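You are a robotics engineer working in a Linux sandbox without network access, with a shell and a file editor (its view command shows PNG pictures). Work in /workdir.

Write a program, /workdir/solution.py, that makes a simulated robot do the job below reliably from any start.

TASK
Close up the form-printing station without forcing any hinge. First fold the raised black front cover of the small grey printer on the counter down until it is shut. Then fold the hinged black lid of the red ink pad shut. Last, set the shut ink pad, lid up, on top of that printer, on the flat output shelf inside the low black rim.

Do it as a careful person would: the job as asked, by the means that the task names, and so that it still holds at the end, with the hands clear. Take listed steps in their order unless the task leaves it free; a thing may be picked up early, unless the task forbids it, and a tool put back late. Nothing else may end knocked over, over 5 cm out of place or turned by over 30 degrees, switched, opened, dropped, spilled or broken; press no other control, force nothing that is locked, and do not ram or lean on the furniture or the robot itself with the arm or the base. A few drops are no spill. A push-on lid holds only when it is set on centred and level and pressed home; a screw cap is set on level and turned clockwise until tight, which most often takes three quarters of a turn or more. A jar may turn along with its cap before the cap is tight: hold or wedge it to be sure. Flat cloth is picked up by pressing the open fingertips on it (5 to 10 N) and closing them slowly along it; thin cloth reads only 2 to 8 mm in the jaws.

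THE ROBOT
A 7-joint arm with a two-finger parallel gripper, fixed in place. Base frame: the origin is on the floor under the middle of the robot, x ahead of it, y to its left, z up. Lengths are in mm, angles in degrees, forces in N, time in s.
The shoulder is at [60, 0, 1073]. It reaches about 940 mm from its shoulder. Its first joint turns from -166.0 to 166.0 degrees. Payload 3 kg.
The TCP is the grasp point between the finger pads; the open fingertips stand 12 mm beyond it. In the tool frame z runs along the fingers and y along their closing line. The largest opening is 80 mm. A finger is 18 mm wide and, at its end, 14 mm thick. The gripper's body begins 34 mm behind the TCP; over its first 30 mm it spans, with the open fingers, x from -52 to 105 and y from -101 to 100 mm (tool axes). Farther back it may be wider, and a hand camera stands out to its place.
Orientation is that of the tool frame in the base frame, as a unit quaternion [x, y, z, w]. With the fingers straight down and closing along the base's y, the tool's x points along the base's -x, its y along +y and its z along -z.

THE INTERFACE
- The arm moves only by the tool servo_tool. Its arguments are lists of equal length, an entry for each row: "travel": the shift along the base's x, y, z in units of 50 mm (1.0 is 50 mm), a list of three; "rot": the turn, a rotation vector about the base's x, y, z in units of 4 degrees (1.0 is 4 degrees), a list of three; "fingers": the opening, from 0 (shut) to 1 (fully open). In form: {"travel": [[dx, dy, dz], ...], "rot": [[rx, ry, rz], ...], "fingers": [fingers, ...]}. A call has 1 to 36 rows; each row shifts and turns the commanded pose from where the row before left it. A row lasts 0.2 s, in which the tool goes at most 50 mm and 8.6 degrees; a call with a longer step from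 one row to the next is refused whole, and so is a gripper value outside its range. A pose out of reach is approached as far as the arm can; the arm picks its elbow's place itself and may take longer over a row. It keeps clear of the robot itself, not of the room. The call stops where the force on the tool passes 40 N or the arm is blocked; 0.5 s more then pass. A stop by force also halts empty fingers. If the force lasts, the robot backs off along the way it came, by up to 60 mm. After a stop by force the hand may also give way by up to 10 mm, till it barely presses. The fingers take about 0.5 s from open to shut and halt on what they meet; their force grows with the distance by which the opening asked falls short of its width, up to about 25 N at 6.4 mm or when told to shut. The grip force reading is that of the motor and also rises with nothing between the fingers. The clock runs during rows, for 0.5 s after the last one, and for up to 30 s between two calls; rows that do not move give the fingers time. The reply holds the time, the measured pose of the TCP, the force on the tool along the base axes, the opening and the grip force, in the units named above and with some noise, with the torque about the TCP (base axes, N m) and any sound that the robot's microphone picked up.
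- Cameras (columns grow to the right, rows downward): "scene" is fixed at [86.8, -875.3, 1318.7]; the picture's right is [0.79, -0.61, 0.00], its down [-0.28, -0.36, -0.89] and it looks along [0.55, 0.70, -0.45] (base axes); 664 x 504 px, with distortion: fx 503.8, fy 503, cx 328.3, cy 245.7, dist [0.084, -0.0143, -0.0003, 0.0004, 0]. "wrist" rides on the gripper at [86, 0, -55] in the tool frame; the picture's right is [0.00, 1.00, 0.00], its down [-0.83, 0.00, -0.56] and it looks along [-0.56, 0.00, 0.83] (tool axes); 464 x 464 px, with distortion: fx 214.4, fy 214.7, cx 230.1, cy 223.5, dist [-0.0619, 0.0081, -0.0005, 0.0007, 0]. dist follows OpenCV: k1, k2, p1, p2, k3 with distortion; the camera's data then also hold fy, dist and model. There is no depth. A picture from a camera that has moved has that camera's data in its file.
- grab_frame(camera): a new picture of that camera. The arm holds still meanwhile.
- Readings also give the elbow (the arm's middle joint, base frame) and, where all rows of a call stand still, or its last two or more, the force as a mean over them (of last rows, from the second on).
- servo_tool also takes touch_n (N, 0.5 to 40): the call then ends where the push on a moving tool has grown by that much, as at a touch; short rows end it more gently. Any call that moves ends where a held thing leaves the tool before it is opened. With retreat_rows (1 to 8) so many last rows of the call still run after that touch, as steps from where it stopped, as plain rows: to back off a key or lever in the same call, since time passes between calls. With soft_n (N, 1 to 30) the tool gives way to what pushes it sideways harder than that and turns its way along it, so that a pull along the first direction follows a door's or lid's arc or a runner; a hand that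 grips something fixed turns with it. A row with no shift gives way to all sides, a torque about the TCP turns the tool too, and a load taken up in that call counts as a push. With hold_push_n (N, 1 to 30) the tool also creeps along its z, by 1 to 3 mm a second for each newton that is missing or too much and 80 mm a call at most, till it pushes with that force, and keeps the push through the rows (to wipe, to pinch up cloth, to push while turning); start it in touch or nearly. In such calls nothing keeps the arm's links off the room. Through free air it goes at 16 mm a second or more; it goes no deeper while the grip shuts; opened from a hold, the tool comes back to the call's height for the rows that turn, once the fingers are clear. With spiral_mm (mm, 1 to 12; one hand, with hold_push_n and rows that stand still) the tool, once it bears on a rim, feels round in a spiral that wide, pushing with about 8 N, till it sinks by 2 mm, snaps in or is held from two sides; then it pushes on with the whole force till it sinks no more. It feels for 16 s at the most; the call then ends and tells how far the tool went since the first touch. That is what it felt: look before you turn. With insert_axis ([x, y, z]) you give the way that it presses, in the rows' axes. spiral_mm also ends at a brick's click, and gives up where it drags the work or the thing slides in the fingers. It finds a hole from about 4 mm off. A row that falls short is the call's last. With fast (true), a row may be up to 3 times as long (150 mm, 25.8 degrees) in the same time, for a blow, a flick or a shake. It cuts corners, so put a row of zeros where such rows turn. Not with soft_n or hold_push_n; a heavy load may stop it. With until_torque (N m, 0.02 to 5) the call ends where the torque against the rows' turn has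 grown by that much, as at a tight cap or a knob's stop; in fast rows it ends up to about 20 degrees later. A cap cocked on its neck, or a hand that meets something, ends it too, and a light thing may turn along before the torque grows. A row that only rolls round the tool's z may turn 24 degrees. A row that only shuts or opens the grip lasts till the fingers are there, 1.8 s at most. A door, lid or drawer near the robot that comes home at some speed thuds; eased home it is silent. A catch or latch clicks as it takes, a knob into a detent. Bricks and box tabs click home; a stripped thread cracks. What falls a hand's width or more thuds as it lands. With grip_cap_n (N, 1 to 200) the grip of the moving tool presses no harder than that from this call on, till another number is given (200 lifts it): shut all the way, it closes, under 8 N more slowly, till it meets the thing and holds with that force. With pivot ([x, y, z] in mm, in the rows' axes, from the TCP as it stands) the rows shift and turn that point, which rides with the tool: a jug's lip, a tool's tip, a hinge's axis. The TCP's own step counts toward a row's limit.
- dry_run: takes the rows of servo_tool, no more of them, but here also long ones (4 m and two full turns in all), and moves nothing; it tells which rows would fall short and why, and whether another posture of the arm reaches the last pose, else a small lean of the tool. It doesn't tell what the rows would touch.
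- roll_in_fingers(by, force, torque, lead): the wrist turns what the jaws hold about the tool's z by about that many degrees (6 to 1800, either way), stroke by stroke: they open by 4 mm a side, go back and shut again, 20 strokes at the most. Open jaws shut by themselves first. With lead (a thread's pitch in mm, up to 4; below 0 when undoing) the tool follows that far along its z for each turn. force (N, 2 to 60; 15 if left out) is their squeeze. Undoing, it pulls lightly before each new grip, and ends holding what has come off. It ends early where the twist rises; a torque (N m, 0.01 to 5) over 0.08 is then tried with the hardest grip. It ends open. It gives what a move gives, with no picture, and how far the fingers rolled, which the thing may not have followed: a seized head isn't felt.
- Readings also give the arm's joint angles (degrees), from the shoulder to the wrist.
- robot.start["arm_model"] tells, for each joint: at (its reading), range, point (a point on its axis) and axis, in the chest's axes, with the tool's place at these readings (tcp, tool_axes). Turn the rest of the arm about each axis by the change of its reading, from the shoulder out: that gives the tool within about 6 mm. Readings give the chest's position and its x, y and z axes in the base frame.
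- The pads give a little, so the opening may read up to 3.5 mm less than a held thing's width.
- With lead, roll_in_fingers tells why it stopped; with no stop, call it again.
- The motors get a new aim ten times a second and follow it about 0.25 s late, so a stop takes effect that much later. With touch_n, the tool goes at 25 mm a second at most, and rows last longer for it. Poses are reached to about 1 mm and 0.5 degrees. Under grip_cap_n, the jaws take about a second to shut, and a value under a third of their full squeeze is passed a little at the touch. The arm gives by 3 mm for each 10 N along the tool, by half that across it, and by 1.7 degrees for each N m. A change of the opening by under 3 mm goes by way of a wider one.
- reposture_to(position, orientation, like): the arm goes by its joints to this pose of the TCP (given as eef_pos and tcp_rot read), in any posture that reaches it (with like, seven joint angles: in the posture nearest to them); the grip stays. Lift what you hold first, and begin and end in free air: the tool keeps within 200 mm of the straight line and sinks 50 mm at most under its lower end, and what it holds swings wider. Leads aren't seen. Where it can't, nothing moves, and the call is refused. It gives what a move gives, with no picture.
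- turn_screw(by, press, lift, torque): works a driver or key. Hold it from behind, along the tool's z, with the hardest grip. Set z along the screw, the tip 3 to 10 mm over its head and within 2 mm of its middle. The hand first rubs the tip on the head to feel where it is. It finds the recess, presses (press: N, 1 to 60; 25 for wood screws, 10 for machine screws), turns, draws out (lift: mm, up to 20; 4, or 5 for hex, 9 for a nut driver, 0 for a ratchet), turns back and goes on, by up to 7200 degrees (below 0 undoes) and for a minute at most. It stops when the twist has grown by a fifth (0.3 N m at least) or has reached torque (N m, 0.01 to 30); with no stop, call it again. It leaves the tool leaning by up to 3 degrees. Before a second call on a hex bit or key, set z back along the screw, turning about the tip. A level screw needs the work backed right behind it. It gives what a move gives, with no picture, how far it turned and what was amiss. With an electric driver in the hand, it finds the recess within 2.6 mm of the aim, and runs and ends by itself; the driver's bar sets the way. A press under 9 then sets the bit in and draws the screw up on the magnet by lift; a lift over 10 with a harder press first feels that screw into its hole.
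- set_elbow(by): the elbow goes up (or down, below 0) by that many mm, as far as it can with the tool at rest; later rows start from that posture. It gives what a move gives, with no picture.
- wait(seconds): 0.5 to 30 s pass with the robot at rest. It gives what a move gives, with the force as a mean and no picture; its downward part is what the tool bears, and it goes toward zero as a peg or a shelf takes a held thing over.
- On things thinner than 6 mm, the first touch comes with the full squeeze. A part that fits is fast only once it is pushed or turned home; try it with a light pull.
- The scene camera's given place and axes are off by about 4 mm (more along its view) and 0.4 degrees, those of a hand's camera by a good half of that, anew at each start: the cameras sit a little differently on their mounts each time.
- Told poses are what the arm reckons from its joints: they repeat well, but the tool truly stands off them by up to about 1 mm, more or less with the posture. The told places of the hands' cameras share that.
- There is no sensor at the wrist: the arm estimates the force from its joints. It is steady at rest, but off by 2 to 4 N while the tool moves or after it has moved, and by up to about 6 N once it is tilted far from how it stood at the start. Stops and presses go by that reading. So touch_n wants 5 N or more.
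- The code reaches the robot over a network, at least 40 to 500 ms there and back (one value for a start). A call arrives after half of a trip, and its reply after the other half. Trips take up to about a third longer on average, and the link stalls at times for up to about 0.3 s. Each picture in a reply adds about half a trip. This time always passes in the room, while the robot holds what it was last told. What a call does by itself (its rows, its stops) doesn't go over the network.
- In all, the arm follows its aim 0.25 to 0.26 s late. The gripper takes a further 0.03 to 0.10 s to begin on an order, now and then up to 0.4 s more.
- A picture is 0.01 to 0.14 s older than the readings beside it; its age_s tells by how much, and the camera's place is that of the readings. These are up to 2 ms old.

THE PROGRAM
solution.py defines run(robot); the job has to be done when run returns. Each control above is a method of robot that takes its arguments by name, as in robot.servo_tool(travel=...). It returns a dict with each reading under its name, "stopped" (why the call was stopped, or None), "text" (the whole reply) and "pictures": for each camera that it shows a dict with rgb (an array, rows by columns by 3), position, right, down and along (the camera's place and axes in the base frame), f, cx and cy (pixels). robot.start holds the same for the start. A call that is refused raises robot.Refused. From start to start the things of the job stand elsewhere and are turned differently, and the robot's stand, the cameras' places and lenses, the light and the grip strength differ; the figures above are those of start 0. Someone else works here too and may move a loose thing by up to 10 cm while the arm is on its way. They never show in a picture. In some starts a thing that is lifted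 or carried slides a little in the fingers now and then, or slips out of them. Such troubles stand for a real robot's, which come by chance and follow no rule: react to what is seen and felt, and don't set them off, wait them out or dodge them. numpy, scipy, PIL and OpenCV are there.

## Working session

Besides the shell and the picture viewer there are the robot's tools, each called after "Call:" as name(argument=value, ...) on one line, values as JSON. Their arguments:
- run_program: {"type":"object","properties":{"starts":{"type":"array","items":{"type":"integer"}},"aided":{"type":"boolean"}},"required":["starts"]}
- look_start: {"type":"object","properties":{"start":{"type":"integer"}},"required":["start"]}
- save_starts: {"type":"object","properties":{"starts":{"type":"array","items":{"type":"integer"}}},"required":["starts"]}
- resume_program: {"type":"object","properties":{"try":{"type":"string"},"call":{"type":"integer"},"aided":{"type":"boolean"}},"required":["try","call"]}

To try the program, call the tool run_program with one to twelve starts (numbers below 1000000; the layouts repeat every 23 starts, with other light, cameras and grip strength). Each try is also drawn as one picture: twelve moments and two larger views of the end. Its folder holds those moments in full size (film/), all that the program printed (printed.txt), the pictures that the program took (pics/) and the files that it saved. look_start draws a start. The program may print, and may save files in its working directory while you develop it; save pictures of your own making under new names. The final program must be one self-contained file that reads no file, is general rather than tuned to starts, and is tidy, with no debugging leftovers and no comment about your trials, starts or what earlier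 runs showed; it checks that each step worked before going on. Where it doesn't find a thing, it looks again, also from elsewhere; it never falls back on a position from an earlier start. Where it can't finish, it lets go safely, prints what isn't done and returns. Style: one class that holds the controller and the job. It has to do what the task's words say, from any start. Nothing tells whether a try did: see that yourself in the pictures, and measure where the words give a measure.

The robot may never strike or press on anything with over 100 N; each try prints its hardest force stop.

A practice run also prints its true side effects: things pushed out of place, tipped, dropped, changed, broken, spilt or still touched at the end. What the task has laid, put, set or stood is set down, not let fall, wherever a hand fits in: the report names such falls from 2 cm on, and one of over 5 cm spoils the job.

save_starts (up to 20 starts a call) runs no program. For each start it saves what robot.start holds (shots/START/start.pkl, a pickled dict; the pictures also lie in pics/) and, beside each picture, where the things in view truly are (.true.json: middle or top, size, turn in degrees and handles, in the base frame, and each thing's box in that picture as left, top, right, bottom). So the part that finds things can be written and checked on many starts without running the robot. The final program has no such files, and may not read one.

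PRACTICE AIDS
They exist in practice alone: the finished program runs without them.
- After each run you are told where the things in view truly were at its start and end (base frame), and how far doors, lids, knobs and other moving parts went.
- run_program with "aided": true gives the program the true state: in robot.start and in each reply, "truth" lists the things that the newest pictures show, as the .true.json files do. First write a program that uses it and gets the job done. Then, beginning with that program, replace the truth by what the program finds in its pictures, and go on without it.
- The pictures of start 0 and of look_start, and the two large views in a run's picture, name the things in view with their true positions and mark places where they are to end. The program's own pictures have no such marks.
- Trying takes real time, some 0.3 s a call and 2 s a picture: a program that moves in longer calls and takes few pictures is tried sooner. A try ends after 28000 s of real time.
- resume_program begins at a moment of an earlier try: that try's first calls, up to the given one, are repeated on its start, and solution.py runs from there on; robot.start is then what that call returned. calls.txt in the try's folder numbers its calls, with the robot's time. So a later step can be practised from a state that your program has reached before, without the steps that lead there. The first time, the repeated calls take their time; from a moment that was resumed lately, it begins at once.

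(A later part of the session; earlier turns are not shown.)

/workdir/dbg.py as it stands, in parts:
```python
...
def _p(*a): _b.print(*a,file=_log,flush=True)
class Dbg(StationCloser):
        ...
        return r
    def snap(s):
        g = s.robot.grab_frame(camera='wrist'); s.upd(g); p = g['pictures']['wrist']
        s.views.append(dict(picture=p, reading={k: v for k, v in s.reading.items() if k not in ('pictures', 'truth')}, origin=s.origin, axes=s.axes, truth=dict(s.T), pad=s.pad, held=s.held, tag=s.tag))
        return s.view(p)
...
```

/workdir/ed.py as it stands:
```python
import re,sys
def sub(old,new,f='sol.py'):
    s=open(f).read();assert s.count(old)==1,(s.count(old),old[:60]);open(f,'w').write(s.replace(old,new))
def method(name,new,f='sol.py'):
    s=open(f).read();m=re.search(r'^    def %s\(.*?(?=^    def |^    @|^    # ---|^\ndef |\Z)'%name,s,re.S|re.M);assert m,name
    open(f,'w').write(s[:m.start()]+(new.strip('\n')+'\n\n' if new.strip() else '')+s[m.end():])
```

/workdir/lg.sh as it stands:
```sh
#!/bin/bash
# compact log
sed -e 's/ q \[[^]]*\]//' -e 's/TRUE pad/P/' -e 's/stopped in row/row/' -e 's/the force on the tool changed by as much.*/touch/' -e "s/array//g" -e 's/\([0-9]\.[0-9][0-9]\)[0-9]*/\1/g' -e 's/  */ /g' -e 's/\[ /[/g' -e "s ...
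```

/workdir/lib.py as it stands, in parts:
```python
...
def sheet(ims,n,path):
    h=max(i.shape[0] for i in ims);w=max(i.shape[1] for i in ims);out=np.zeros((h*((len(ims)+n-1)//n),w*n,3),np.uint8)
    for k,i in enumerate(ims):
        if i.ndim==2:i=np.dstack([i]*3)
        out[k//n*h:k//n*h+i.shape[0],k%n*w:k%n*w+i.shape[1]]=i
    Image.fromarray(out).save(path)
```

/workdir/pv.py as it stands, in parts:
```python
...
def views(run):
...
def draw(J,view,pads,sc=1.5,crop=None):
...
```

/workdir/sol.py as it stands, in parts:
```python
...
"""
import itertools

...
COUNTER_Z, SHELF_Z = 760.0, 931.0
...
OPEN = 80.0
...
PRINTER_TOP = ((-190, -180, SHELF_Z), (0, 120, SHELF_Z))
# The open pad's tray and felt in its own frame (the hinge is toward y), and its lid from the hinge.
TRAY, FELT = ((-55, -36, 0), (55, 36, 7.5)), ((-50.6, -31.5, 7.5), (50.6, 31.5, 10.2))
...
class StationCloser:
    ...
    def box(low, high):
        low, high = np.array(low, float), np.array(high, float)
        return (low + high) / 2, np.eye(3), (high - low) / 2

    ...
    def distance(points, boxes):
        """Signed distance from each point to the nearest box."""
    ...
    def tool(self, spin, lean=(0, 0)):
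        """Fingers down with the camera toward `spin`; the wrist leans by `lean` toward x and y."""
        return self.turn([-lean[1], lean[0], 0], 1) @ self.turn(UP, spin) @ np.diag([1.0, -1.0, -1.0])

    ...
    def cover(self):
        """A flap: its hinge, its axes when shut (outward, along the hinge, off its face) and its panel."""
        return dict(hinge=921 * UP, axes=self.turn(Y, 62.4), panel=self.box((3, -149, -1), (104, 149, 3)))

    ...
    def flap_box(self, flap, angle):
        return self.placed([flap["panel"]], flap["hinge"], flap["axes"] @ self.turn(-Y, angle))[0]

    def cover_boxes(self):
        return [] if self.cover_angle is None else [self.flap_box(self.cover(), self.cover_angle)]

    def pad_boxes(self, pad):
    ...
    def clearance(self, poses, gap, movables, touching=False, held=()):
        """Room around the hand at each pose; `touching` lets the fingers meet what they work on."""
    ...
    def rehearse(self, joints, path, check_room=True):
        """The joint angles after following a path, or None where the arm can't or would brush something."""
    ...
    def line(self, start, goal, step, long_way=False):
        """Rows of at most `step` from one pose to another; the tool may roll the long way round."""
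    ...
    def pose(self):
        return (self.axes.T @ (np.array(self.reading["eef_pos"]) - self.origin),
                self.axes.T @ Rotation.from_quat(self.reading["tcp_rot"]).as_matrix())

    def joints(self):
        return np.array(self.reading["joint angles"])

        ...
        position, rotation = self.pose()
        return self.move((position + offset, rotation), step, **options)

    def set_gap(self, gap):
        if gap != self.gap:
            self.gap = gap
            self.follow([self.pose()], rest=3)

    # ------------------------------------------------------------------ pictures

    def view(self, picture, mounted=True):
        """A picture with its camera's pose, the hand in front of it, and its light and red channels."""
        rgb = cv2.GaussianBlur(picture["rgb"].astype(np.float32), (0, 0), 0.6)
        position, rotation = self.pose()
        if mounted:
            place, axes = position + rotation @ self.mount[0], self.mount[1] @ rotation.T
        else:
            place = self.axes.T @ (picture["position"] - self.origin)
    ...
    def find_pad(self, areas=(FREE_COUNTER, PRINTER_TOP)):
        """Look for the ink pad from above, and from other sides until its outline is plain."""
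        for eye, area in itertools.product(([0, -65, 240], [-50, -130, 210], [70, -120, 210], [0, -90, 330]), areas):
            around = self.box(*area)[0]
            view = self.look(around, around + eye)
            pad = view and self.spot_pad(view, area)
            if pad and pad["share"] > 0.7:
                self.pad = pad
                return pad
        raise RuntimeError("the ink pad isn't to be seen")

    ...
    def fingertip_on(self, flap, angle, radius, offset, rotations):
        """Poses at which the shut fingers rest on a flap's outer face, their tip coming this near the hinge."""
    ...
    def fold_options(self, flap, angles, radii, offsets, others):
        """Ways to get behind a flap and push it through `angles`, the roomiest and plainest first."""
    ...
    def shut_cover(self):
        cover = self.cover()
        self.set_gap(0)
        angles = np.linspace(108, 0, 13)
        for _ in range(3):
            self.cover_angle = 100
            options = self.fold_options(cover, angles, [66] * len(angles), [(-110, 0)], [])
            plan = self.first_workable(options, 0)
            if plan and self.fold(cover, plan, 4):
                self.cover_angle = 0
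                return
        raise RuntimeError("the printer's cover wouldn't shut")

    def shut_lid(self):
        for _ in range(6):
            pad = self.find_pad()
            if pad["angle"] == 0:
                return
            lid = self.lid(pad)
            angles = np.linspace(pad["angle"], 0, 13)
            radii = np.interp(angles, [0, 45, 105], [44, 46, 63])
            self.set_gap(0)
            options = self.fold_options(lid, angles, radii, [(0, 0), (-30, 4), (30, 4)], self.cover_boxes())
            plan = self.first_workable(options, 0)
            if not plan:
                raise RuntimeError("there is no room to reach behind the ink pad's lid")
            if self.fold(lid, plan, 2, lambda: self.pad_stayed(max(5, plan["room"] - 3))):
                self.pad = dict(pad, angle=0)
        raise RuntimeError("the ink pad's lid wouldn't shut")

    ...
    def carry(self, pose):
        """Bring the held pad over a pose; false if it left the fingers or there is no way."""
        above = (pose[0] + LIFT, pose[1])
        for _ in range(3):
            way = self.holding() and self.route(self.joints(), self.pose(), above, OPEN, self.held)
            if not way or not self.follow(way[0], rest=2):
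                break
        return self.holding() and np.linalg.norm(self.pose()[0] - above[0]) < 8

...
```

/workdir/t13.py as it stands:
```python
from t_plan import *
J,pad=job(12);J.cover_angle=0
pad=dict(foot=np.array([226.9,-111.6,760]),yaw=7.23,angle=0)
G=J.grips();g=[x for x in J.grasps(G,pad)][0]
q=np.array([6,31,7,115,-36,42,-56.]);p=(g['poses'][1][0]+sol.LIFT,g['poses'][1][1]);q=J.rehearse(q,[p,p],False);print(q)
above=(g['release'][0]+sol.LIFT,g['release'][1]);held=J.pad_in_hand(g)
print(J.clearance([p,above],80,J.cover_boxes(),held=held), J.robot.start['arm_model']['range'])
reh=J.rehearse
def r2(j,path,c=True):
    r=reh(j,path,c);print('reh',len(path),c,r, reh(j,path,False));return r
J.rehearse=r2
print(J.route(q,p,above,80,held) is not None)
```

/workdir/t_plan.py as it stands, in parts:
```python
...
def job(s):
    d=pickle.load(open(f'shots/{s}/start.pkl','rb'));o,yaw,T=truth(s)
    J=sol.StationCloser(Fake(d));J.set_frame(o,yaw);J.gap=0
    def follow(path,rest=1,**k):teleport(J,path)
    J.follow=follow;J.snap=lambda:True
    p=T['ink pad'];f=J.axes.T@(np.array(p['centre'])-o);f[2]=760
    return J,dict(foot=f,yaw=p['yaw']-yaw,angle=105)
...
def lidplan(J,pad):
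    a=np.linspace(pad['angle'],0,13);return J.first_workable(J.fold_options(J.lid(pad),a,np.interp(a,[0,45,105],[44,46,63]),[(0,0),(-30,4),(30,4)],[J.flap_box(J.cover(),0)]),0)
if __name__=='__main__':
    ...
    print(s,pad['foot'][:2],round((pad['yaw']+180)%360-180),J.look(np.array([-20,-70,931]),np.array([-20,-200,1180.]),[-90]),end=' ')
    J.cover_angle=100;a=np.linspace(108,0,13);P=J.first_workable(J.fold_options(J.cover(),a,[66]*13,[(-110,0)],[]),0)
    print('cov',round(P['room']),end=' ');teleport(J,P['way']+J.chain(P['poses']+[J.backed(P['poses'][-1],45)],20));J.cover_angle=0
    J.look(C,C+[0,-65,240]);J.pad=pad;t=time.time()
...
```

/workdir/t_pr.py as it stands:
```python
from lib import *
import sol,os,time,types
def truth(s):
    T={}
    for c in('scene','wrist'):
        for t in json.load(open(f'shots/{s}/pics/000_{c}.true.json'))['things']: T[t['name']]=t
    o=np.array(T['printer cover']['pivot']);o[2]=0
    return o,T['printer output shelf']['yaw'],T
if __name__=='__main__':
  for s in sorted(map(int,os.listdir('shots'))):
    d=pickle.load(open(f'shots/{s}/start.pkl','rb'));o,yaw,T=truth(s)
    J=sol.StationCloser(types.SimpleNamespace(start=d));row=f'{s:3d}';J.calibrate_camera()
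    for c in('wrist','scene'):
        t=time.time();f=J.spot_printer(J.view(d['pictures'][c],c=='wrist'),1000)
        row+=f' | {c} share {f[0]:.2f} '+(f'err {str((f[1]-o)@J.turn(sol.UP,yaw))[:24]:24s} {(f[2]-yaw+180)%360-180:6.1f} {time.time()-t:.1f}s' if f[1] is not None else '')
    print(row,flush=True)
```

```bash
cd /workdir && export OMP_NUM_THREADS=1 OPENBLAS_NUM_THREADS=1 && cat > e3.py <<'E'
from ed import *
method('route','''
    def route(self, joints, start, goal, gap, held=(), margins=(18, 11)):
        """The shortest way between two poses with the widest of the margins: (path, last joint angles), or None."""
        step = 20 if held else 30
        for long_way in (False, True):
            if self.rehearse(joints, self.line(start, goal, step, long_way), False) is not None:
                break
        else:
            return None
        edges, heights = (np.inf, -70, -100, -130, -170, -220), (0, 900, 950, 1000, 1050, 1110)
        ways = {(tuple(start[0]),
                 *((x, min(y, edge), z + share * max(height - z, 0))
                   for (x, y, z), share in ((start[0], rise), (start[0], 1), (goal[0], 1), (goal[0], fall))),
                 tuple(goal[0]))
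                for edge, height, rise, fall in itertools.product(edges, heights, (0.15, 1), (0.15, 1))}
        ways = sorted(ways, key=lambda way: np.linalg.norm(np.diff(way, axis=0), axis=1).sum())
        boxes = self.cover_boxes() + ([] if held else self.pad_boxes(self.pad))
        ends = self.clearance([start, goal], gap, boxes, held=held)

        @functools.cache
        def leg(*corners):
            """The rows between two corners, each (place, which end's turn), and the margins that they keep."""
            first, last = ((np.array(place), (start, goal)[end][1]) for place, end in corners)
            rolls = corners[0][1] != corners[1][1]
            rows = self.line(first, last, step if rolls else 0.7 * step, long_way and rolls)
            away = np.linalg.norm(np.array([row[0] for row in rows])[:, None] - [start[0], goal[0]], axis=2)
            room = self.clearance(rows, gap, boxes, held=held) + 2
            kept = [m for m in margins if (room >= np.minimum((ends + away * m / 150).min(1), m)).all()]
            return rows + rows[-1:], kept

        for margin, way in itertools.product(margins, ways):
            corners = list(zip(way, (0, 0, 0, 1, 1, 1)))
            pairs = [pair for pair in zip(corners, corners[1:]) if pair[0] != pair[1]]
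            if all(margin in leg(*pair)[1] for pair in pairs):
                path = [row for pair in pairs for row in leg(*pair)[0]]
                after = self.rehearse(joints, path)
                if after is not None:
                    return path, after
        return None
''')
sub('import itertools','import functools\nimport itertools')
sub('self.pose(), above, OPEN, self.held)','self.pose(), above, OPEN, self.held, (18, 11, 5))')
sub('np.interp(angles, [0, 45, 105], [44, 46, 63])','np.interp(angles, [0, 35, 75], [46, 48, 62])')
sub('''            options = self.fold_options(cover, angles, [66] * len(angles), [(-110, 0)], [])
''','''            options = self.fold_options(cover, angles, [66] * len(angles), [(-110, 0)], [self.box(*PAD_ROOM)])
''')
sub('''# The open pad's tray''','''# The room that the open pad may take up.
PAD_ROOM = ((121, -200, COUNTER_Z), (340, 0, 842))
# The open pad's tray''')
sub("[(-110,0)],[])","[(-110,0)],[J.box(*sol.PAD_ROOM)])",'t_plan.py')
sub("[0,45,105],[44,46,63]","[0,35,75],[46,48,62]",'t_plan.py')
sub("round(P['room']),end","round(P['room']),P['how'][1],P['how'][2].round().tolist(),P['how'][3].round().tolist(),end",'t_plan.py')
E
python e3.py; python --version; python t13.py | tail -2; (python t_plan.py 0 1 2 3 > a.txt 2>&1 & python t_plan.py 5 6 12 15 > b.txt 2>&1; wait); cat a.txt b.txt
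```

```text
Python 3.13.15
reh 55 True [  23.    55.5   23.3   52.   -30.6   64.8 -134.5] [  23.    55.5   23.3   52.   -30.6   64.8 -134.5]
True
0 [216.4 -79.2] -46 True cov 12 15 [0.0, 0.0] [25.0, -25.0] lid (11, (30, 255), [-0.0, -35.0], [8.0, -8.0], 12) grasp (9, 20, 0) 
1 [ 226. -109.] 10 True cov 12 15 [0.0, 0.0] [25.0, -25.0] lid (14, (-30, 285), [-0.0, -35.0], [8.0, 8.0], 14) grasp (15, 0, -48) 
2 [201. -87.] -67 True cov 12 15 [0.0, 0.0] [25.0, -25.0] lid (14, (0, 285), [-0.0, -24.0], [12.0, 0.0], 14) grasp None slid [ 202. -112.] (7, 20, -48)
3 [230.5 -90.5] 168 True cov 12 15 [0.0, 0.0] [25.0, -25.0] lid (14, (0, 300), [0.0, 0.0], [-0.0, -24.0], 14) grasp None slid [ 220. -112.] (19, 0, 0)
5 [ 227.  -125.2] 174 True cov 12 15 [0.0, 0.0] [25.0, -25.0] lid (14, (0, 45), [0.0, 0.0], [-0.0, -12.0], 14) grasp (14, 0, -25) 
6 [ 253. -122.] -93 True cov 12 15 [0.0, 0.0] [25.0, -25.0] lid (11, (0, 120), [-24.0, 0.0], [-0.0, -24.0], 12) grasp None slid [ 232. -128.] (9, 0, 0)
12 [221. -94.] 1 True cov 12 15 [0.0, 0.0] [25.0, -25.0] lid (7, (-30, 270), [-0.0, -35.0], [12.0, 0.0], 8) grasp None slid [ 220. -112.] (16, 0, 0)
15 [229.8 -57.3] 164 True cov 12 15 [0.0, 0.0] [25.0, -25.0] lid (14, (-30, 270), [0.0, 0.0], [-17.0, -17.0], 14) grasp None slid [ 220. -112.] (18, 0, 0)
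```

```bash
cd /workdir && export OMP_NUM_THREADS=1 OPENBLAS_NUM_THREADS=1 && cat > t14.py <<'E'
from t_plan import *
J,pad=job(12);J.cover_angle=0;c=J.cover()
for rad in (50,58,66):
  for spin,lean in [(0,(12,0)),(0,(24,0)),(0,(30,0)),(0,(35,0)),(15,(25,-25)),(180,(35,0)),(180,(45,0)),(270,(35,0)),(270,(30,0))]:
    p=J.fingertip_on(c,0,rad,-110,J.tool(spin,lean)[None])
    H=p[0][0]+J.hand_points@p[0][1].T
    print(rad,spin,lean,p[0][0],'room',J.clearance(p,0,[J.flap_box(c,0)],True),'padroom',J.distance(H,[J.box(*sol.PAD_ROOM)]).min().round(1))
E
python t14.py
```

```text
50 0 (12, 0) [  36.6 -110.   888.1] room [12.3] padroom 69.6
50 0 (24, 0) [  38.5 -110.   885.6] room [-11.] padroom 42.6
50 0 (30, 0) [  39.2 -110.   884.2] room [-11.] padroom 28.9
50 0 (35, 0) [  39.7 -110.   883. ] room [-11.] padroom 17.6
50 15 (25, -25) [  42.8 -114.1  879.9] room [15.5] padroom 30.8
50 180 (35, 0) [  39.7 -110.   883. ] room [-11.] padroom 49.8
50 180 (45, 0) [  40.3 -110.   880.6] room [-11.] padroom 35.7
50 270 (35, 0) [  43.8 -110.   880.2] room [22.1] padroom 8.1
50 270 (30, 0) [  43.5 -110.   881.7] room [17.3] padroom 18.7
58 0 (12, 0) [  40.3 -110.   881. ] room [8.3] padroom 62.5
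58 0 (24, 0) [  42.2 -110.   878.5] room [-11.] padroom 35.5
58 0 (30, 0) [  42.9 -110.   877.1] room [-11.] padroom 21.8
58 0 (35, 0) [  43.4 -110.   875.9] room [-11.] padroom 10.5
58 15 (25, -25) [  46.5 -114.1  872.8] room [15.3] padroom 26.0
58 180 (35, 0) [  43.4 -110.   875.9] room [-11.] padroom 42.0
58 180 (45, 0) [  44.  -110.   873.5] room [-11.] padroom 27.8
58 270 (35, 0) [  47.5 -110.   873.1] room [19.3] padroom 1.0
58 270 (30, 0) [  47.2 -110.   874.6] room [13.4] padroom 11.6
66 0 (12, 0) [  44.  -110.   873.9] room [6.8] padroom 55.4
66 0 (24, 0) [  45.9 -110.   871.4] room [-11.] padroom 28.4
66 0 (30, 0) [  46.6 -110.   870. ] room [-9.1] padroom 14.7
66 0 (35, 0) [  47.1 -110.   868.9] room [-7.6] padroom 3.4
66 15 (25, -25) [  50.2 -114.1  865.7] room [15.3] padroom 20.8
66 180 (35, 0) [  47.1 -110.   868.9] room [-7.6] padroom 34.3
66 180 (45, 0) [  47.7 -110.   866.4] room [-8.3] padroom 20.0
66 270 (35, 0) [  51.2 -110.   866. ] room [14.7] padroom -6.1
66 270 (30, 0) [  50.9 -110.   867.5] room [9.3] padroom 4.5
```

```bash
cd /workdir && export OMP_NUM_THREADS=1 OPENBLAS_NUM_THREADS=1 && cat > e4.py <<'E'
from ed import *
sub('[66] * len(angles), [(-110, 0)]','np.linspace(68, 56, 13), [(-120, 0)]')
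sub("[66]*13,[(-110,0)]","np.linspace(68,56,13),[(-120,0)]",'t_plan.py')
sub('''            if pad and pad["share"] > 0.7:
                self.pad = pad
''','''            if pad and pad["share"] > 0.7:
                self.pad = pad
                self.raise_elbow()
''')
sub('''    # ------------------------------------------------------------------ pictures
''','''    def raise_elbow(self):
        """Undo the elbow's sideways drift; for use in free air."""
        if abs(self.joints()[2]) > 35:
            self.reading = self.robot.set_elbow(by=100)

    # ------------------------------------------------------------------ pictures
''')
sub('''    def snap(s):''','''    def raise_elbow(s):
        q=s.joints();super().raise_elbow()
        if abs(q[2])>35:_p('elbow',q,s.joints(),s.reading['text'][:200])
    def snap(s):''','dbg.py')
E
python e4.py; python t_plan.py 0 15; cat sol.py dbg.py > solution.py
```

```text
0 [216.4 -79.2] -46 True cov 7 0 [0.0, 0.0] [25.0, -25.0] lid (11, (30, 255), [-0.0, -35.0], [8.0, -8.0], 12) grasp (9, 20, 0) 
15 [229.8 -57.3] 164 True cov 7 0 [0.0, 0.0] [25.0, -25.0] lid (14, (-30, 270), [0.0, 0.0], [-17.0, -17.0], 14) grasp None slid [ 220. -112.] (18, 0, 0)
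```

Call:
run_program(starts=[15,12,1,3,5,6], aided=true)

```text
start 15: the program ran to its end; ended at 143 s after 48 calls; force stops 0; side effects: none; picture: runs/010_start15/film.png
truly, at the start (base frame, mm): printer cover middle [341.0, 722.0, 937.0], turned to 80.0 degrees (shut 0.0, open 135.0); ink pad lid middle [378.0, 531.0, 802.0], turned to 105.1 degrees (shut 0.0, open 178.0); ink pad middle [423.0, 556.0, 766.0], turned 119.0 degrees; printer output shelf top [205.0, 856.0, 931.0], turned -45.0 degrees; fish skin crisp middle [456.0, 428.0, 798.0], turned -108.0 degrees; fish skin crisp middle [469.0, 386.0, 793.0], turned -153.0 degrees; fish skin crisp middle [453.0, 351.0, 784.0], turned -99.0 degrees; fish skin crisp middle [467.0, 461.0, 797.0], turned -110.0 degrees; fish skin crisp middle [450.0, 406.0, 781.0], turned -96.0 degrees; fish skin crisp middle [453.0, 363.0, 781.0], turned -92.0 degrees; fish skin crisp middle [489.0, 440.0, 802.0], turned -127.0 degrees; fish skin crisp middle [468.0, 441.0, 790.0], turned -117.0 degrees; fish skin crisp middle [473.0, 415.0, 789.0], turned -127.0 degrees; fish skin crisp middle [490.0, 414.0, 797.0], turned -103.0 degrees; fish skin crisp middle [507.0, 421.0, 803.0], turned -108.0 degrees; top sheet of the pile middle [594.0, 646.0, 1030.0], its own corners [[420.0, 662.0, 1005.0], [599.0, 472.0, 1056.0], [768.0, 629.0, 1058.0], [588.0, 822.0, 1027.0]], 100% lying open
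truly, at the end (base frame, mm): printer cover middle [320.0, 743.0, 871.0], turned to -0.0 degrees (shut 0.0, open 135.0); ink pad lid middle [209.0, 848.0, 945.0], turned to 0.0 degrees (shut 0.0, open 178.0); ink pad middle [209.0, 848.0, 937.0], turned 45.0 degrees; printer output shelf top [205.0, 856.0, 931.0], turned -45.0 degrees; form printer middle [284.0, 795.0, 857.0], turned -45.0 degrees; paper guide middle [305.0, 648.0, 813.0], slid to 0.0 (shut 0.0, open 34.0); printer power switch middle [248.0, 581.0, 789.0], turned to -12.0 degrees (shut -12.0, open 12.0); print key middle [318.0, 997.0, 932.0], slid to -0.0 (shut 0.0, open 2.0); form printer plug middle [303.0, 1102.0, 1060.0], turned -45.0 degrees; form printer cord middle [288.0, 1082.0, 859.0]
truly, parts that move: printer cover turns from 0 (shut) to 135 (open) degrees: 80 at the start, -0 to 80 on the way, -0 at the end; ink pad lid turns from 0 (shut) to 178 (open) degrees: 105.1 at the start, -0 to 105.1 on the way, 0 at the end; copy key slides from 0 (shut) to 2 (open) mm: -0 at the start, -0 to -0 on the way, -0 at the end; paper guide slides from 0 (shut) to 34 (open) mm: 0 at the start, 0 to 0 on the way, 0 at the end; printer power switch turns from -12 (shut) to 12 (open) degrees: -12 at the start, -12 to -12 on the way, -12 at the end; print key slides from 0 (shut) to 2 (open) mm: -0 at the start, -0 to -0 on the way, -0 at the end
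Done: the cover and the ink pad are shut, and the pad lies on the output shelf.

start 12: the program ran to its end; ended at 114 s after 39 calls; force stops 0; side effects: none; picture: runs/010_start12/film.png
truly, at the start (base frame, mm): printer cover middle [752.0, 270.0, 937.0], turned to 80.0 degrees (shut 0.0, open 135.0); ink pad lid middle [708.0, 104.0, 802.0], turned to 105.1 degrees (shut 0.0, open 178.0); ink pad middle [656.0, 103.0, 766.0], turned -89.0 degrees; printer output shelf top [750.0, 460.0, 931.0], turned -90.0 degrees
truly, at the end (base frame, mm): printer cover middle [752.0, 298.0, 871.0], turned to -0.0 degrees (shut 0.0, open 135.0); ink pad lid middle [748.0, 452.0, 945.0], turned to -0.0 degrees (shut 0.0, open 178.0); ink pad middle [748.0, 452.0, 937.0], turned 0.0 degrees; printer output shelf top [750.0, 460.0, 931.0], turned -90.0 degrees; form printer middle [763.0, 361.0, 857.0], turned -90.0 degrees; paper guide middle [674.0, 242.0, 813.0], slid to 0.0 (shut 0.0, open 34.0); printer power switch middle [586.0, 235.0, 789.0], turned to -12.0 degrees (shut -12.0, open 12.0); print key middle [930.0, 480.0, 932.0], slid to -0.0 (shut 0.0, open 2.0); form printer plug middle [994.0, 565.0, 1060.0], turned -90.0 degrees; copy key middle [310.0, 720.0, 986.0], slid to -0.0 (shut 0.0, open 2.0); form printer cord middle [969.0, 561.0, 859.0]
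truly, parts that move: printer cover turns from 0 (shut) to 135 (open) degrees: 80 at the start, -0 to 80 on the way, -0 at the end; ink pad lid turns from 0 (shut) to 178 (open) degrees: 105.1 at the start, -0 to 105.1 on the way, -0 at the end; paper guide slides from 0 (shut) to 34 (open) mm: 0 at the start, 0 to 0 on the way, 0 at the end; printer power switch turns from -12 (shut) to 12 (open) degrees: -12 at the start, -12 to -12 on the way, -12 at the end; print key slides from 0 (shut) to 2 (open) mm: -0 at the start, -0 to -0 on the way, -0 at the end; copy key slides from 0 (shut) to 2 (open) mm: -0 at the start, -0 to -0 on the way, -0 at the end
Done: the cover and the ink pad are shut, and the pad lies on the output shelf.

start 1: the program ran to its end; ended at 106 s after 37 calls; force stops 0; side effects: none; picture: runs/010_start1/film.png
truly, at the start (base frame, mm): printer cover middle [802.0, 320.0, 937.0], turned to 80.0 degrees (shut 0.0, open 135.0); ink pad lid middle [742.0, 157.0, 802.0], turned to 105.1 degrees (shut 0.0, open 178.0); ink pad middle [691.0, 148.0, 766.0], turned -80.0 degrees; printer output shelf top [800.0, 510.0, 931.0], turned -90.0 degrees; copy key middle [360.0, 770.0, 986.0], slid to -0.0 (shut 0.0, open 2.0)
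truly, at the end (base frame, mm): printer cover middle [802.0, 348.0, 871.0], turned to -0.0 degrees (shut 0.0, open 135.0); ink pad lid middle [754.0, 504.0, 945.0], turned to -0.0 degrees (shut 0.0, open 178.0); ink pad middle [754.0, 504.0, 937.0], turned 1.0 degrees; printer output shelf top [800.0, 510.0, 931.0], turned -90.0 degrees; form printer middle [813.0, 411.0, 857.0], turned -90.0 degrees; paper guide middle [724.0, 293.0, 813.0], slid to 0.0 (shut 0.0, open 34.0); printer power switch middle [636.0, 285.0, 789.0], turned to -12.0 degrees (shut -12.0, open 12.0); print key middle [980.0, 530.0, 932.0], slid to -0.0 (shut 0.0, open 2.0); form printer plug middle [1044.0, 615.0, 1060.0], turned -90.0 degrees; copy key middle [360.0, 770.0, 986.0], slid to -0.0 (shut 0.0, open 2.0); form printer cord middle [1019.0, 612.0, 859.0]
truly, parts that move: printer cover turns from 0 (shut) to 135 (open) degrees: 80 at the start, -0 to 80 on the way, -0 at the end; ink pad lid turns from 0 (shut) to 178 (open) degrees: 105.1 at the start, -0 to 105.1 on the way, -0 at the end; copy key slides from 0 (shut) to 2 (open) mm: -0 at the start, -0 to -0 on the way, -0 at the end; paper guide slides from 0 (shut) to 34 (open) mm: 0 at the start, 0 to 0 on the way, 0 at the end; print key slides from 0 (shut) to 2 (open) mm: -0 at the start, -0 to -0 on the way, -0 at the end; printer power switch turns from -12 (shut) to 12 (open) degrees: -12 at the start, -12 to -12 on the way, -12 at the end; copier lid turns from 0 (shut) to 80 (open) degrees: -0 at the start, -0 to -0 on the way, -0 at the end
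Done: the cover and the ink pad are shut, and the pad lies on the output shelf.

start 3: the program ran to its end; ended at 120 s after 44 calls; force stops 0; side effects: none; picture: runs/010_start3/film.png
truly, at the start (base frame, mm): printer cover middle [340.0, 722.0, 937.0], turned to 80.0 degrees (shut 0.0, open 135.0); ink pad lid middle [357.0, 505.0, 802.0], turned to 105.1 degrees (shut 0.0, open 178.0); ink pad middle [400.0, 533.0, 766.0], turned 123.0 degrees; printer output shelf top [205.0, 856.0, 931.0], turned -45.0 degrees; printer power switch middle [248.0, 581.0, 789.0], turned to -12.0 degrees (shut -12.0, open 12.0)
truly, at the end (base frame, mm): printer cover middle [320.0, 743.0, 871.0], turned to -0.0 degrees (shut 0.0, open 135.0); ink pad lid middle [357.0, 505.0, 802.0], turned to 105.1 degrees (shut 0.0, open 178.0); ink pad middle [400.0, 533.0, 766.0], turned 123.0 degrees; printer output shelf top [205.0, 856.0, 931.0], turned -45.0 degrees; printer power switch middle [248.0, 581.0, 789.0], turned to -12.0 degrees (shut -12.0, open 12.0); fish skin crisp middle [456.0, 428.0, 798.0], turned -108.0 degrees; fish skin crisp middle [467.0, 461.0, 797.0], turned -110.0 degrees; fish skin crisp middle [468.0, 441.0, 790.0], turned -117.0 degrees; fish skin crisp middle [450.0, 406.0, 781.0], turned -96.0 degrees; paper guide middle [305.0, 648.0, 813.0], slid to 0.0 (shut 0.0, open 34.0); fish skin crisp middle [473.0, 416.0, 789.0], turned -127.0 degrees; fish skin crisp middle [456.0, 402.0, 774.0], turned -124.0 degrees; fish skin crisp middle [489.0, 440.0, 802.0], turned -127.0 degrees; fish skin crisp middle [490.0, 468.0, 792.0], turned -104.0 degrees; fish skin crisp middle [484.0, 469.0, 779.0], turned -134.0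 degrees; fish skin crisp middle [481.0, 436.0, 774.0], turned -121.0 degrees
truly, parts that move: printer cover turns from 0 (shut) to 135 (open) degrees: 80 at the start, -0 to 80 on the way, -0 at the end; ink pad lid turns from 0 (shut) to 178 (open) degrees: 105.1 at the start, 105.1 to 105.1 on the way, 105.1 at the end; printer power switch turns from -12 (shut) to 12 (open) degrees: -12 at the start, -12 to -12 on the way, -12 at the end; copy key slides from 0 (shut) to 2 (open) mm: -0 at the start, -0 to -0 on the way, -0 at the end; paper guide slides from 0 (shut) to 34 (open) mm: 0 at the start, 0 to 0 on the way, 0 at the end; print key slides from 0 (shut) to 2 (open) mm: -0 at the start, -0 to -0 on the way, -0 at the end
Stopped: the ink pad's lid wouldn't shut. Not done: shut the ink pad; set the ink pad on the shelf.

start 5: the program ran to its end; ended at 111 s after 40 calls; force stops 0; side effects: none; picture: runs/010_start5/film.png
truly, at the start (base frame, mm): printer cover middle [793.0, -270.0, 937.0], turned to 80.0 degrees (shut 0.0, open 135.0); ink pad lid middle [548.0, -263.0, 802.0], turned to 105.1 degrees (shut 0.0, open 178.0); ink pad middle [581.0, -303.0, 766.0], turned 39.0 degrees; printer output shelf top [926.0, -134.0, 931.0], turned -135.0 degrees; fish skin crisp middle [422.0, -382.0, 784.0], turned 171.0 degrees; fish skin crisp middle [457.0, -398.0, 793.0], turned 117.0 degrees; wrapped sweet middle [372.0, -470.0, 788.0], turned -177.0 degrees; fish skin crisp middle [433.0, -382.0, 781.0], turned 178.0 degrees; fish skin crisp middle [458.0, -449.0, 799.0], turned 121.0 degrees; wrapped sweet middle [354.0, -468.0, 779.0], turned 143.0 degrees; wrapped sweet middle [406.0, -493.0, 794.0], turned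 116.0 degrees; fish skin crisp middle [448.0, -412.0, 784.0], turned 133.0 degrees; fish skin crisp middle [492.0, -436.0, 803.0], turned 162.0 degrees; fish skin crisp middle [499.0, -385.0, 798.0], turned 162.0 degrees; wrapped sweet middle [377.0, -507.0, 792.0], turned -147.0 degrees; wrapped sweet middle [374.0, -487.0, 783.0], turned 171.0 degrees
truly, at the end (base frame, mm): printer cover middle [813.0, -250.0, 871.0], turned to -0.0 degrees (shut 0.0, open 135.0); ink pad lid middle [905.0, -124.0, 945.0], turned to -0.0 degrees (shut 0.0, open 178.0); ink pad middle [905.0, -124.0, 937.0], turned -45.0 degrees; printer output shelf top [926.0, -134.0, 931.0], turned -135.0 degrees; form printer middle [865.0, -214.0, 857.0], turned -135.0 degrees; paper guide middle [719.0, -235.0, 813.0], slid to 0.0 (shut 0.0, open 34.0); printer power switch middle [651.0, -177.0, 789.0], turned to -12.0 degrees (shut -12.0, open 12.0); print key middle [1068.0, -247.0, 932.0], slid to -0.0 (shut 0.0, open 2.0); form printer plug middle [1173.0, -233.0, 1060.0], turned -135.0 degrees; form printer cord middle [1153.0, -217.0, 859.0]
truly, parts that move: printer cover turns from 0 (shut) to 135 (open) degrees: 80 at the start, -0 to 80 on the way, -0 at the end; ink pad lid turns from 0 (shut) to 178 (open) degrees: 105.1 at the start, -0 to 105.1 on the way, -0 at the end; paper guide slides from 0 (shut) to 34 (open) mm: 0 at the start, 0 to 0 on the way, 0 at the end; printer power switch turns from -12 (shut) to 12 (open) degrees: -12 at the start, -12 to -12 on the way, -12 at the end; print key slides from 0 (shut) to 2 (open) mm: -0 at the start, -0 to -0 on the way, -0 at the end; copier lid turns from 0 (shut) to 80 (open) degrees: -0 at the start, -0 to -0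 on the way, -0 at the end
Done: the cover and the ink pad are shut, and the pad lies on the output shelf.

start 6: the program ran to its end; ended at 124 s after 51 calls; force stops 0; side effects: none; picture: runs/010_start6/film.png
truly, at the start (base frame, mm): printer cover middle [752.0, 270.0, 937.0], turned to 80.0 degrees (shut 0.0, open 135.0); ink pad lid middle [625.0, 19.0, 802.0], turned to 105.1 degrees (shut 0.0, open 178.0); ink pad middle [628.0, 71.0, 766.0], turned 177.0 degrees; printer output shelf top [750.0, 460.0, 931.0], turned -90.0 degrees; printer power switch middle [586.0, 235.0, 789.0], turned to -12.0 degrees (shut -12.0, open 12.0); paper guide middle [674.0, 242.0, 813.0], slid to 0.0 (shut 0.0, open 34.0); top sheet of the pile middle [877.0, 36.0, 1030.0], its own corners [[765.0, 171.0, 1005.0], [757.0, -90.0, 1056.0], [988.0, -98.0, 1058.0], [997.0, 166.0, 1027.0]], 100% lying open; wad of forms middle [869.0, 37.0, 1014.0], turned -90.0 degrees; fish skin crisp middle [625.0, -20.0, 798.0], turned -153.0 degrees; fish skin crisp middle [656.0, -4.0, 797.0], turned -155.0 degrees; fish skin crisp middle [643.0, -19.0, 790.0], turned -162.0 degrees; fish skin crisp middle [656.0, -35.0, 802.0], turned -172.0 degrees; wad of forms middle [886.0, 37.0, 999.0], turned -90.0 degrees; fish skin crisp middle [605.0, -31.0, 781.0], turned -141.0 degrees; fish skin crisp middle [628.0, -41.0, 789.0], turned -172.0 degrees; wad of forms middle [882.0, 39.0, 986.0], turned -90.0 degrees
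truly, at the end (base frame, mm): printer cover middle [752.0, 298.0, 871.0], turned to -0.0 degrees (shut 0.0, open 135.0); ink pad lid middle [751.0, 453.0, 945.0], turned to 0.0 degrees (shut 0.0, open 178.0); ink pad middle [751.0, 453.0, 937.0], turned -180.0 degrees; printer output shelf top [750.0, 460.0, 931.0], turned -90.0 degrees; form printer middle [763.0, 361.0, 857.0], turned -90.0 degrees; print key middle [930.0, 480.0, 932.0], slid to -0.0 (shut 0.0, open 2.0); paper guide middle [674.0, 243.0, 813.0], slid to 0.0 (shut 0.0, open 34.0); printer power switch middle [586.0, 235.0, 789.0], turned to -12.0 degrees (shut -12.0, open 12.0); form printer plug middle [994.0, 565.0, 1060.0], turned -90.0 degrees; copy key middle [310.0, 720.0, 986.0], slid to -0.0 (shut 0.0, open 2.0); form printer cord middle [969.0, 562.0, 859.0]; copier lid middle [584.0, 880.0, 1005.0], turned to -0.0 degrees (shut 0.0, open 80.0)
truly, parts that move: printer cover turns from 0 (shut) to 135 (open) degrees: 80 at the start, -0 to 80 on the way, -0 at the end; ink pad lid turns from 0 (shut) to 178 (open) degrees: 105.1 at the start, -0 to 105.1 on the way, 0 at the end; printer power switch turns from -12 (shut) to 12 (open) degrees: -12 at the start, -12 to -12 on the way, -12 at the end; paper guide slides from 0 (shut) to 34 (open) mm: 0 at the start, 0 to 0 on the way, 0 at the end; print key slides from 0 (shut) to 2 (open) mm: -0 at the start, -0 to -0 on the way, -0 at the end; copier lid turns from 0 (shut) to 80 (open) degrees: -0 at the start, -0 to -0 on the way, -0 at the end; copy key slides from 0 (shut) to 2 (open) mm: -0 at the start, -0 to -0 on the way, -0 at the end
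Done: the cover and the ink pad are shut, and the pad lies on the output shelf.
```

```bash
cd /workdir && ./lg.sh 010_start3 180 | tail -n +14 | grep -E "stayed|plan|spot|elbow"; for s in 15 12 1 5 6; do echo == $s; ./lg.sh 010_start$s 190 | grep -E "stayed False|^plan|spot_pad|elbow|grasp|left|HEARD" | sed 's/ t[0-9.]* n[0-9]* {touch_n: 5} at.*lid/lid/; s/foot: //; s/tilt.*cov -0.0$//'; done
```

```text
spot_pad {foot: ([231.6, -88.1, 760. ]), yaw: 168.21, angle: 105.5, share: 1.0} P [231.3 -90.1 766. ] yaw 168 tilt 0 lid 105.1 cov -0.0
elbow [102.7 17.6 -35.4 129.1 -36.2 25.2 -61.3] [102.7 17.6 -35.4 129.1 -36.2 25.2 -61.3] time: 48.8
plan {room: 14, how: (0, 300, ([0., 0.]), ([-0., -24.]), 14)} 1.7 s
stayed False {foot: ([231.5, -87.2, 760. ]), yaw: 169.25, angle: 105.5, share: 0.47} P [231.3 -90.1 766. ] yaw 168 tilt 0 lid 105.1 cov -0.0
spot_pad {foot: ([231.7, -88.1, 760. ]), yaw: 168.21, angle: 105.5, share: 1.0} P [231.3 -90.1 766. ] yaw 168 tilt 0 lid 105.1 cov -0.0
plan {room: 14, how: (0, 300, ([0., 0.]), ([-0., -24.]), 14)} 1.4 s
stayed False {foot: ([231.4, -86.9, 760. ]), yaw: 169.33, angle: 105.5, share: 0.47} P [231.3 -90.1 766. ] yaw 168 tilt 0 lid 105.1 cov -0.0
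spot_pad {foot: ([231.9, -88.2, 760. ]), yaw: 168.14, angle: 105.5, share: 1.0} P [231.3 -90.1 766. ] yaw 168 tilt 0 lid 105.1 cov -0.0
plan {room: 14, how: (0, 300, ([0., 0.]), ([-0., -24.]), 14)} 1.4 s
stayed False {foot: ([231.4, -86.8, 760. ]), yaw: 169.50, angle: 105.5, share: 0.47} P [231.3 -90.1 766. ] yaw 168 tilt 0 lid 105.1 cov -0.0
spot_pad {foot: ([231.6, -88.1, 760. ]), yaw: 168.17, angle: 105.5, share: 1.0} P [231.3 -90.1 766. ] yaw 168 tilt 0 lid 105.1 cov -0.0
plan {room: 14, how: (0, 300, ([0., 0.]), ([-0., -24.]), 14)} 1.3 s
stayed True {foot: ([231.4, -87. , 760. ]), yaw: 169.26, angle: 105.5, share: 0.52} P [231.3 -90.1 766. ] yaw 168 tilt 0 lid 105.1 cov -0.0
stayed False {foot: ([233.5, -83.7, 760. ]), yaw: 167.60, angle: 105.5, share: 0.4} P [231.3 -90.1 766. ] yaw 168 tilt 0 lid 105.1 cov -0.0
spot_pad {foot: ([231.8, -88.1, 760. ]), yaw: 168.19, angle: 105.5, share: 1.0} P [231.3 -90.1 766. ] yaw 168 tilt 0 lid 105.1 cov -0.0
plan {room: 14, how: (0, 300, ([0., 0.]), ([-0., -24.]), 14)} 1.8 s
stayed True {foot: ([231.2, -87.2, 760. ]), yaw: 169.21, angle: 105.5, share: 0.57} P [231.3 -90.1 766. ] yaw 168 tilt 0 lid 105.1 cov -0.0
stayed False {foot: ([233.7, -84. , 760. ]), yaw: 167.36, angle: 105.5, share: 0.4} P [231.3 -90.1 766. ] yaw 168 tilt 0 lid 105.1 cov -0.0
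spot_pad {foot: ([232. , -88.2, 760. ]), yaw: 168.06, angle: 105.5, share: 1.0} P [231.3 -90.1 766. ] yaw 168 tilt 0 lid 105.1 cov -0.0
plan {room: 14, how: (0, 300, ([0., 0.]), ([-0., -24.]), 14)} 1.5 s
stayed True {foot: ([231.3, -87. , 760. ]), yaw: 169.48, angle: 105.5, share: 0.57} P [231.3 -90.1 766. ] yaw 168 tilt 0 lid 105.1 cov -0.0
stayed False {foot: ([233.4, -83.7, 760. ]), yaw: 167.55, angle: 105.5, share: 0.4} P [231.3 -90.1 766. ] yaw 168 tilt 0 lid 105.1 cov -0.0
== 15
plan {room: 6.75, how: (-120, 0, ([0., 0.]), ([24.7, -24.7]), 14)} 0.6 s
lid 105.1 cov -0.0 HEARD thud STOP row 10: touch
spot_pad {([231.4, -55. , 760. ]), yaw: 164.24, angle: 105.0, share: 1.0} P [231.2 -56.5 766. ] yaw 164 
plan {room: 14, how: (-30, 270, ([0., 0.]), ([-17., -17.]), 14)} 1.4 s
lid -0.0 cov -0.0 HEARD thud STOP row 14: touch
spot_pad {([234.2, -46.3, 760. ]), yaw: 172.70, angle: 0, share: 1.0} P [234. -45.2 766. ] yaw 172 
grasp None best room -45.8 0.0 s
plan {worth: 2.33} 0.0 s
spot_pad {([220.1, -105.4, 760. ]), yaw: 172.46, angle: 0, share: 1.0} P [219.8 -104.6 766. ] yaw 172 
grasp (([0. , 0. , 16.1]), ([0.5, 0. , -0.9]), ([0.9, 0. , 0.5]), ([-127., 0., 931.]), 10.8) best room 11.9 0.2 s
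spot_pad {([-126.9, 0.3, 931. ]), yaw: 90.12, angle: 0, share: 1.0} P [-126.6 -1. 937. ] yaw 90 
== 12
plan {room: 6.75, how: (-120, 0, ([0., 0.]), ([24.7, -24.7]), 14)} 0.6 s
lid 105.1 cov -0.0 HEARD thud STOP row 11: touch
spot_pad {([222.7, -91. , 760. ]), yaw: 1.03, angle: 103.5, share: 1.0} P [221. -92.9 766. ] yaw 1 
plan {room: 6, how: (-30, 270, ([-0., -35.]), ([12., 0.]), 6)} 1.4 s
lid -0.0 cov -0.0 HEARD thud STOP row 12: touch
spot_pad {([222.1, -104.1, 760. ]), yaw: 4.03, angle: 0, share: 1.0} P [223. -103.9 766. ] yaw 4 
elbow [-55.7 14.4 61.5 145. 28.6 3.7 92.1] [-37.4 10.1 45.6 142.4 49.8 7.5 75.8] time: 68.8
grasp (([0. , 0. , 15.3]), ([0.3, 0. , -1. ]), ([1. , 0. , 0.3]), ([-127., 0., 931.]), 7.4) best room 8.8 0.3 s
spot_pad {([-128.5, -0.2, 931. ]), yaw: 90.04, angle: 0, share: 1.0} P [-128.2 -1.7 937. ] yaw 90 
elbow [3. 19. 41.3 104.9 -50.9 44.6 -107.6] [16.1 16.1 26.2 105.7 -44.6 41.4 -110.7] time: 114.1
== 1
plan {room: 6.75, how: (-120, 0, ([0., 0.]), ([24.7, -24.7]), 14)} 0.5 s
lid 105.1 cov -0.0 HEARD thud STOP row 10: touch
spot_pad {([227.5, -111.7, 760. ]), yaw: 9.85, angle: 104.0, share: 1.0} P [228. -111.4 766. ] yaw 10 
plan {room: 9.0, how: (0, 270, ([-0., -35.]), ([0., 0.]), 14)} 1.5 s
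lid -0.0 cov -0.0 HEARD thud STOP row 11: touch
spot_pad {([229.2, -115.5, 760. ]), yaw: 9.26, angle: 0, share: 1.0} P [228. -115.4 766. ] yaw 9 
grasp (([0. , 0. , 16.1]), ([0.5, 0. , -0.9]), ([0.9, 0. , 0.5]), ([-127., -48., 931.]), 17.9) best room 17.9 0.1 s
spot_pad {([-127.2, -49.5, 931. ]), yaw: 90.4, angle: 0, share: 1.0} P [-128. -48. 937.] yaw 91 
== 5
plan {room: 6.75, how: (-120, 0, ([0., 0.]), ([24.7, -24.7]), 14)} 0.8 s
spot_pad {([228.3, -127.7, 760. ]), yaw: 174.16, angle: 104.5, share: 1.0} P [229.9 -127.7 766. ] yaw 174 
elbow [33.5 26.2 -54.1 128.7 -11.5 22.1 -78.3] [13.2 18.9 -34.6 127.3 -33.3 25.9 -63.2] time: 41.8
plan {room: 6.03, how: (0, 45, ([0., 0.]), ([0., 0.]), 14)} 1.4 s
spot_pad {([227.9, -122.5, 760. ]), yaw: 173.32, angle: 0, share: 0.85} P [231.4 -122.1 766. ] yaw 173 
elbow [18.3 20.1 -39.6 127.5 -29.5 25. -65.6] [2.7 17.2 -23.9 126.6 -39.7 28. -58.8] time: 65.6
grasp (([0. , 0. , 16.1]), ([0.5, 0. , -0.9]), ([0.9, 0. , 0.5]), ([-127., -25., 931.]), 13.5) best room 25.4 0.2 s
spot_pad {([-128.1, -25. , 931. ]), yaw: 90.12, angle: 0, share: 1.0} P [-125.2 -23.4 937. ] yaw 90 
== 6
plan {room: 6.75, how: (-120, 0, ([0., 0.]), ([24.7, -24.7]), 14)} 0.6 s
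lid 105.1 cov -0.0 HEARD thud STOP row 9: touch
spot_pad {([255.1, -123.1, 760. ]), yaw: 266.74, angle: 104.5, share: 1.0} P [255. -123.5 766. ] yaw -93 
plan {room: 5.49, how: (0, 315, ([-12., 0.]), ([0., 0.]), 10)} 1.4 s
stayed False {([253.8, -124.7, 760. ]), yaw: 266.34, angle: 104.5, share: 0.46} P [255. -123.5 766. ] yaw -93 
spot_pad {([254.8, -123.1, 760. ]), yaw: 266.72, angle: 104.5, share: 1.0} P [255. -123.5 766. ] yaw -93 
plan {room: 4.39, how: (0, 315, ([-24., 0.]), ([0., 0.]), 12)} 1.5 s
spot_pad {([249.6, -123.3, 760. ]), yaw: 85.87, angle: 0, share: 1.0} P [251. -123.4 766. ] yaw -94 
grasp None best room -2.8 0.0 s
plan {worth: 15.94} 0.0 s
spot_pad {([233.9, -127.2, 760. ]), yaw: 85.87, angle: 0, share: 0.95} P [235. -126.4 766. ] yaw -94 
grasp (([-20. , 0. , 14.8]), ([0.2, 0. , -1. ]), ([1. , 0. , 0.2]), ([-127., 0., 931.]), 9.8) best room 10.5 0.2 s
spot_pad {([-127.2, 0.1, 931. ]), yaw: 90.06, angle: 0, share: 1.0} P [-126.6 0.8 937. ] yaw -90 
```

```bash
cd /workdir && export OMP_NUM_THREADS=1 OPENBLAS_NUM_THREADS=1 && cat > t15.py <<'E'
from pv import *
ims=[]
for run in sys.argv[1:]:
  for k,J,view,tp,v in views(run):
    if v['tag']=='stay' and (v['fit']['share']<0.66):
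        im=draw(J,view,[(v['fit'],(0,255,0))],1.3);cv2.putText(im,f"{run} {k} {v['fit']['share']:.2f}",(5,20),0,.6,(255,255,0),2);ims.append(im)
sheet(ims[:6],2,'v/a.png')
E
python t15.py 010_start3 010_start6 010_start5
```

```text
(no output)
```

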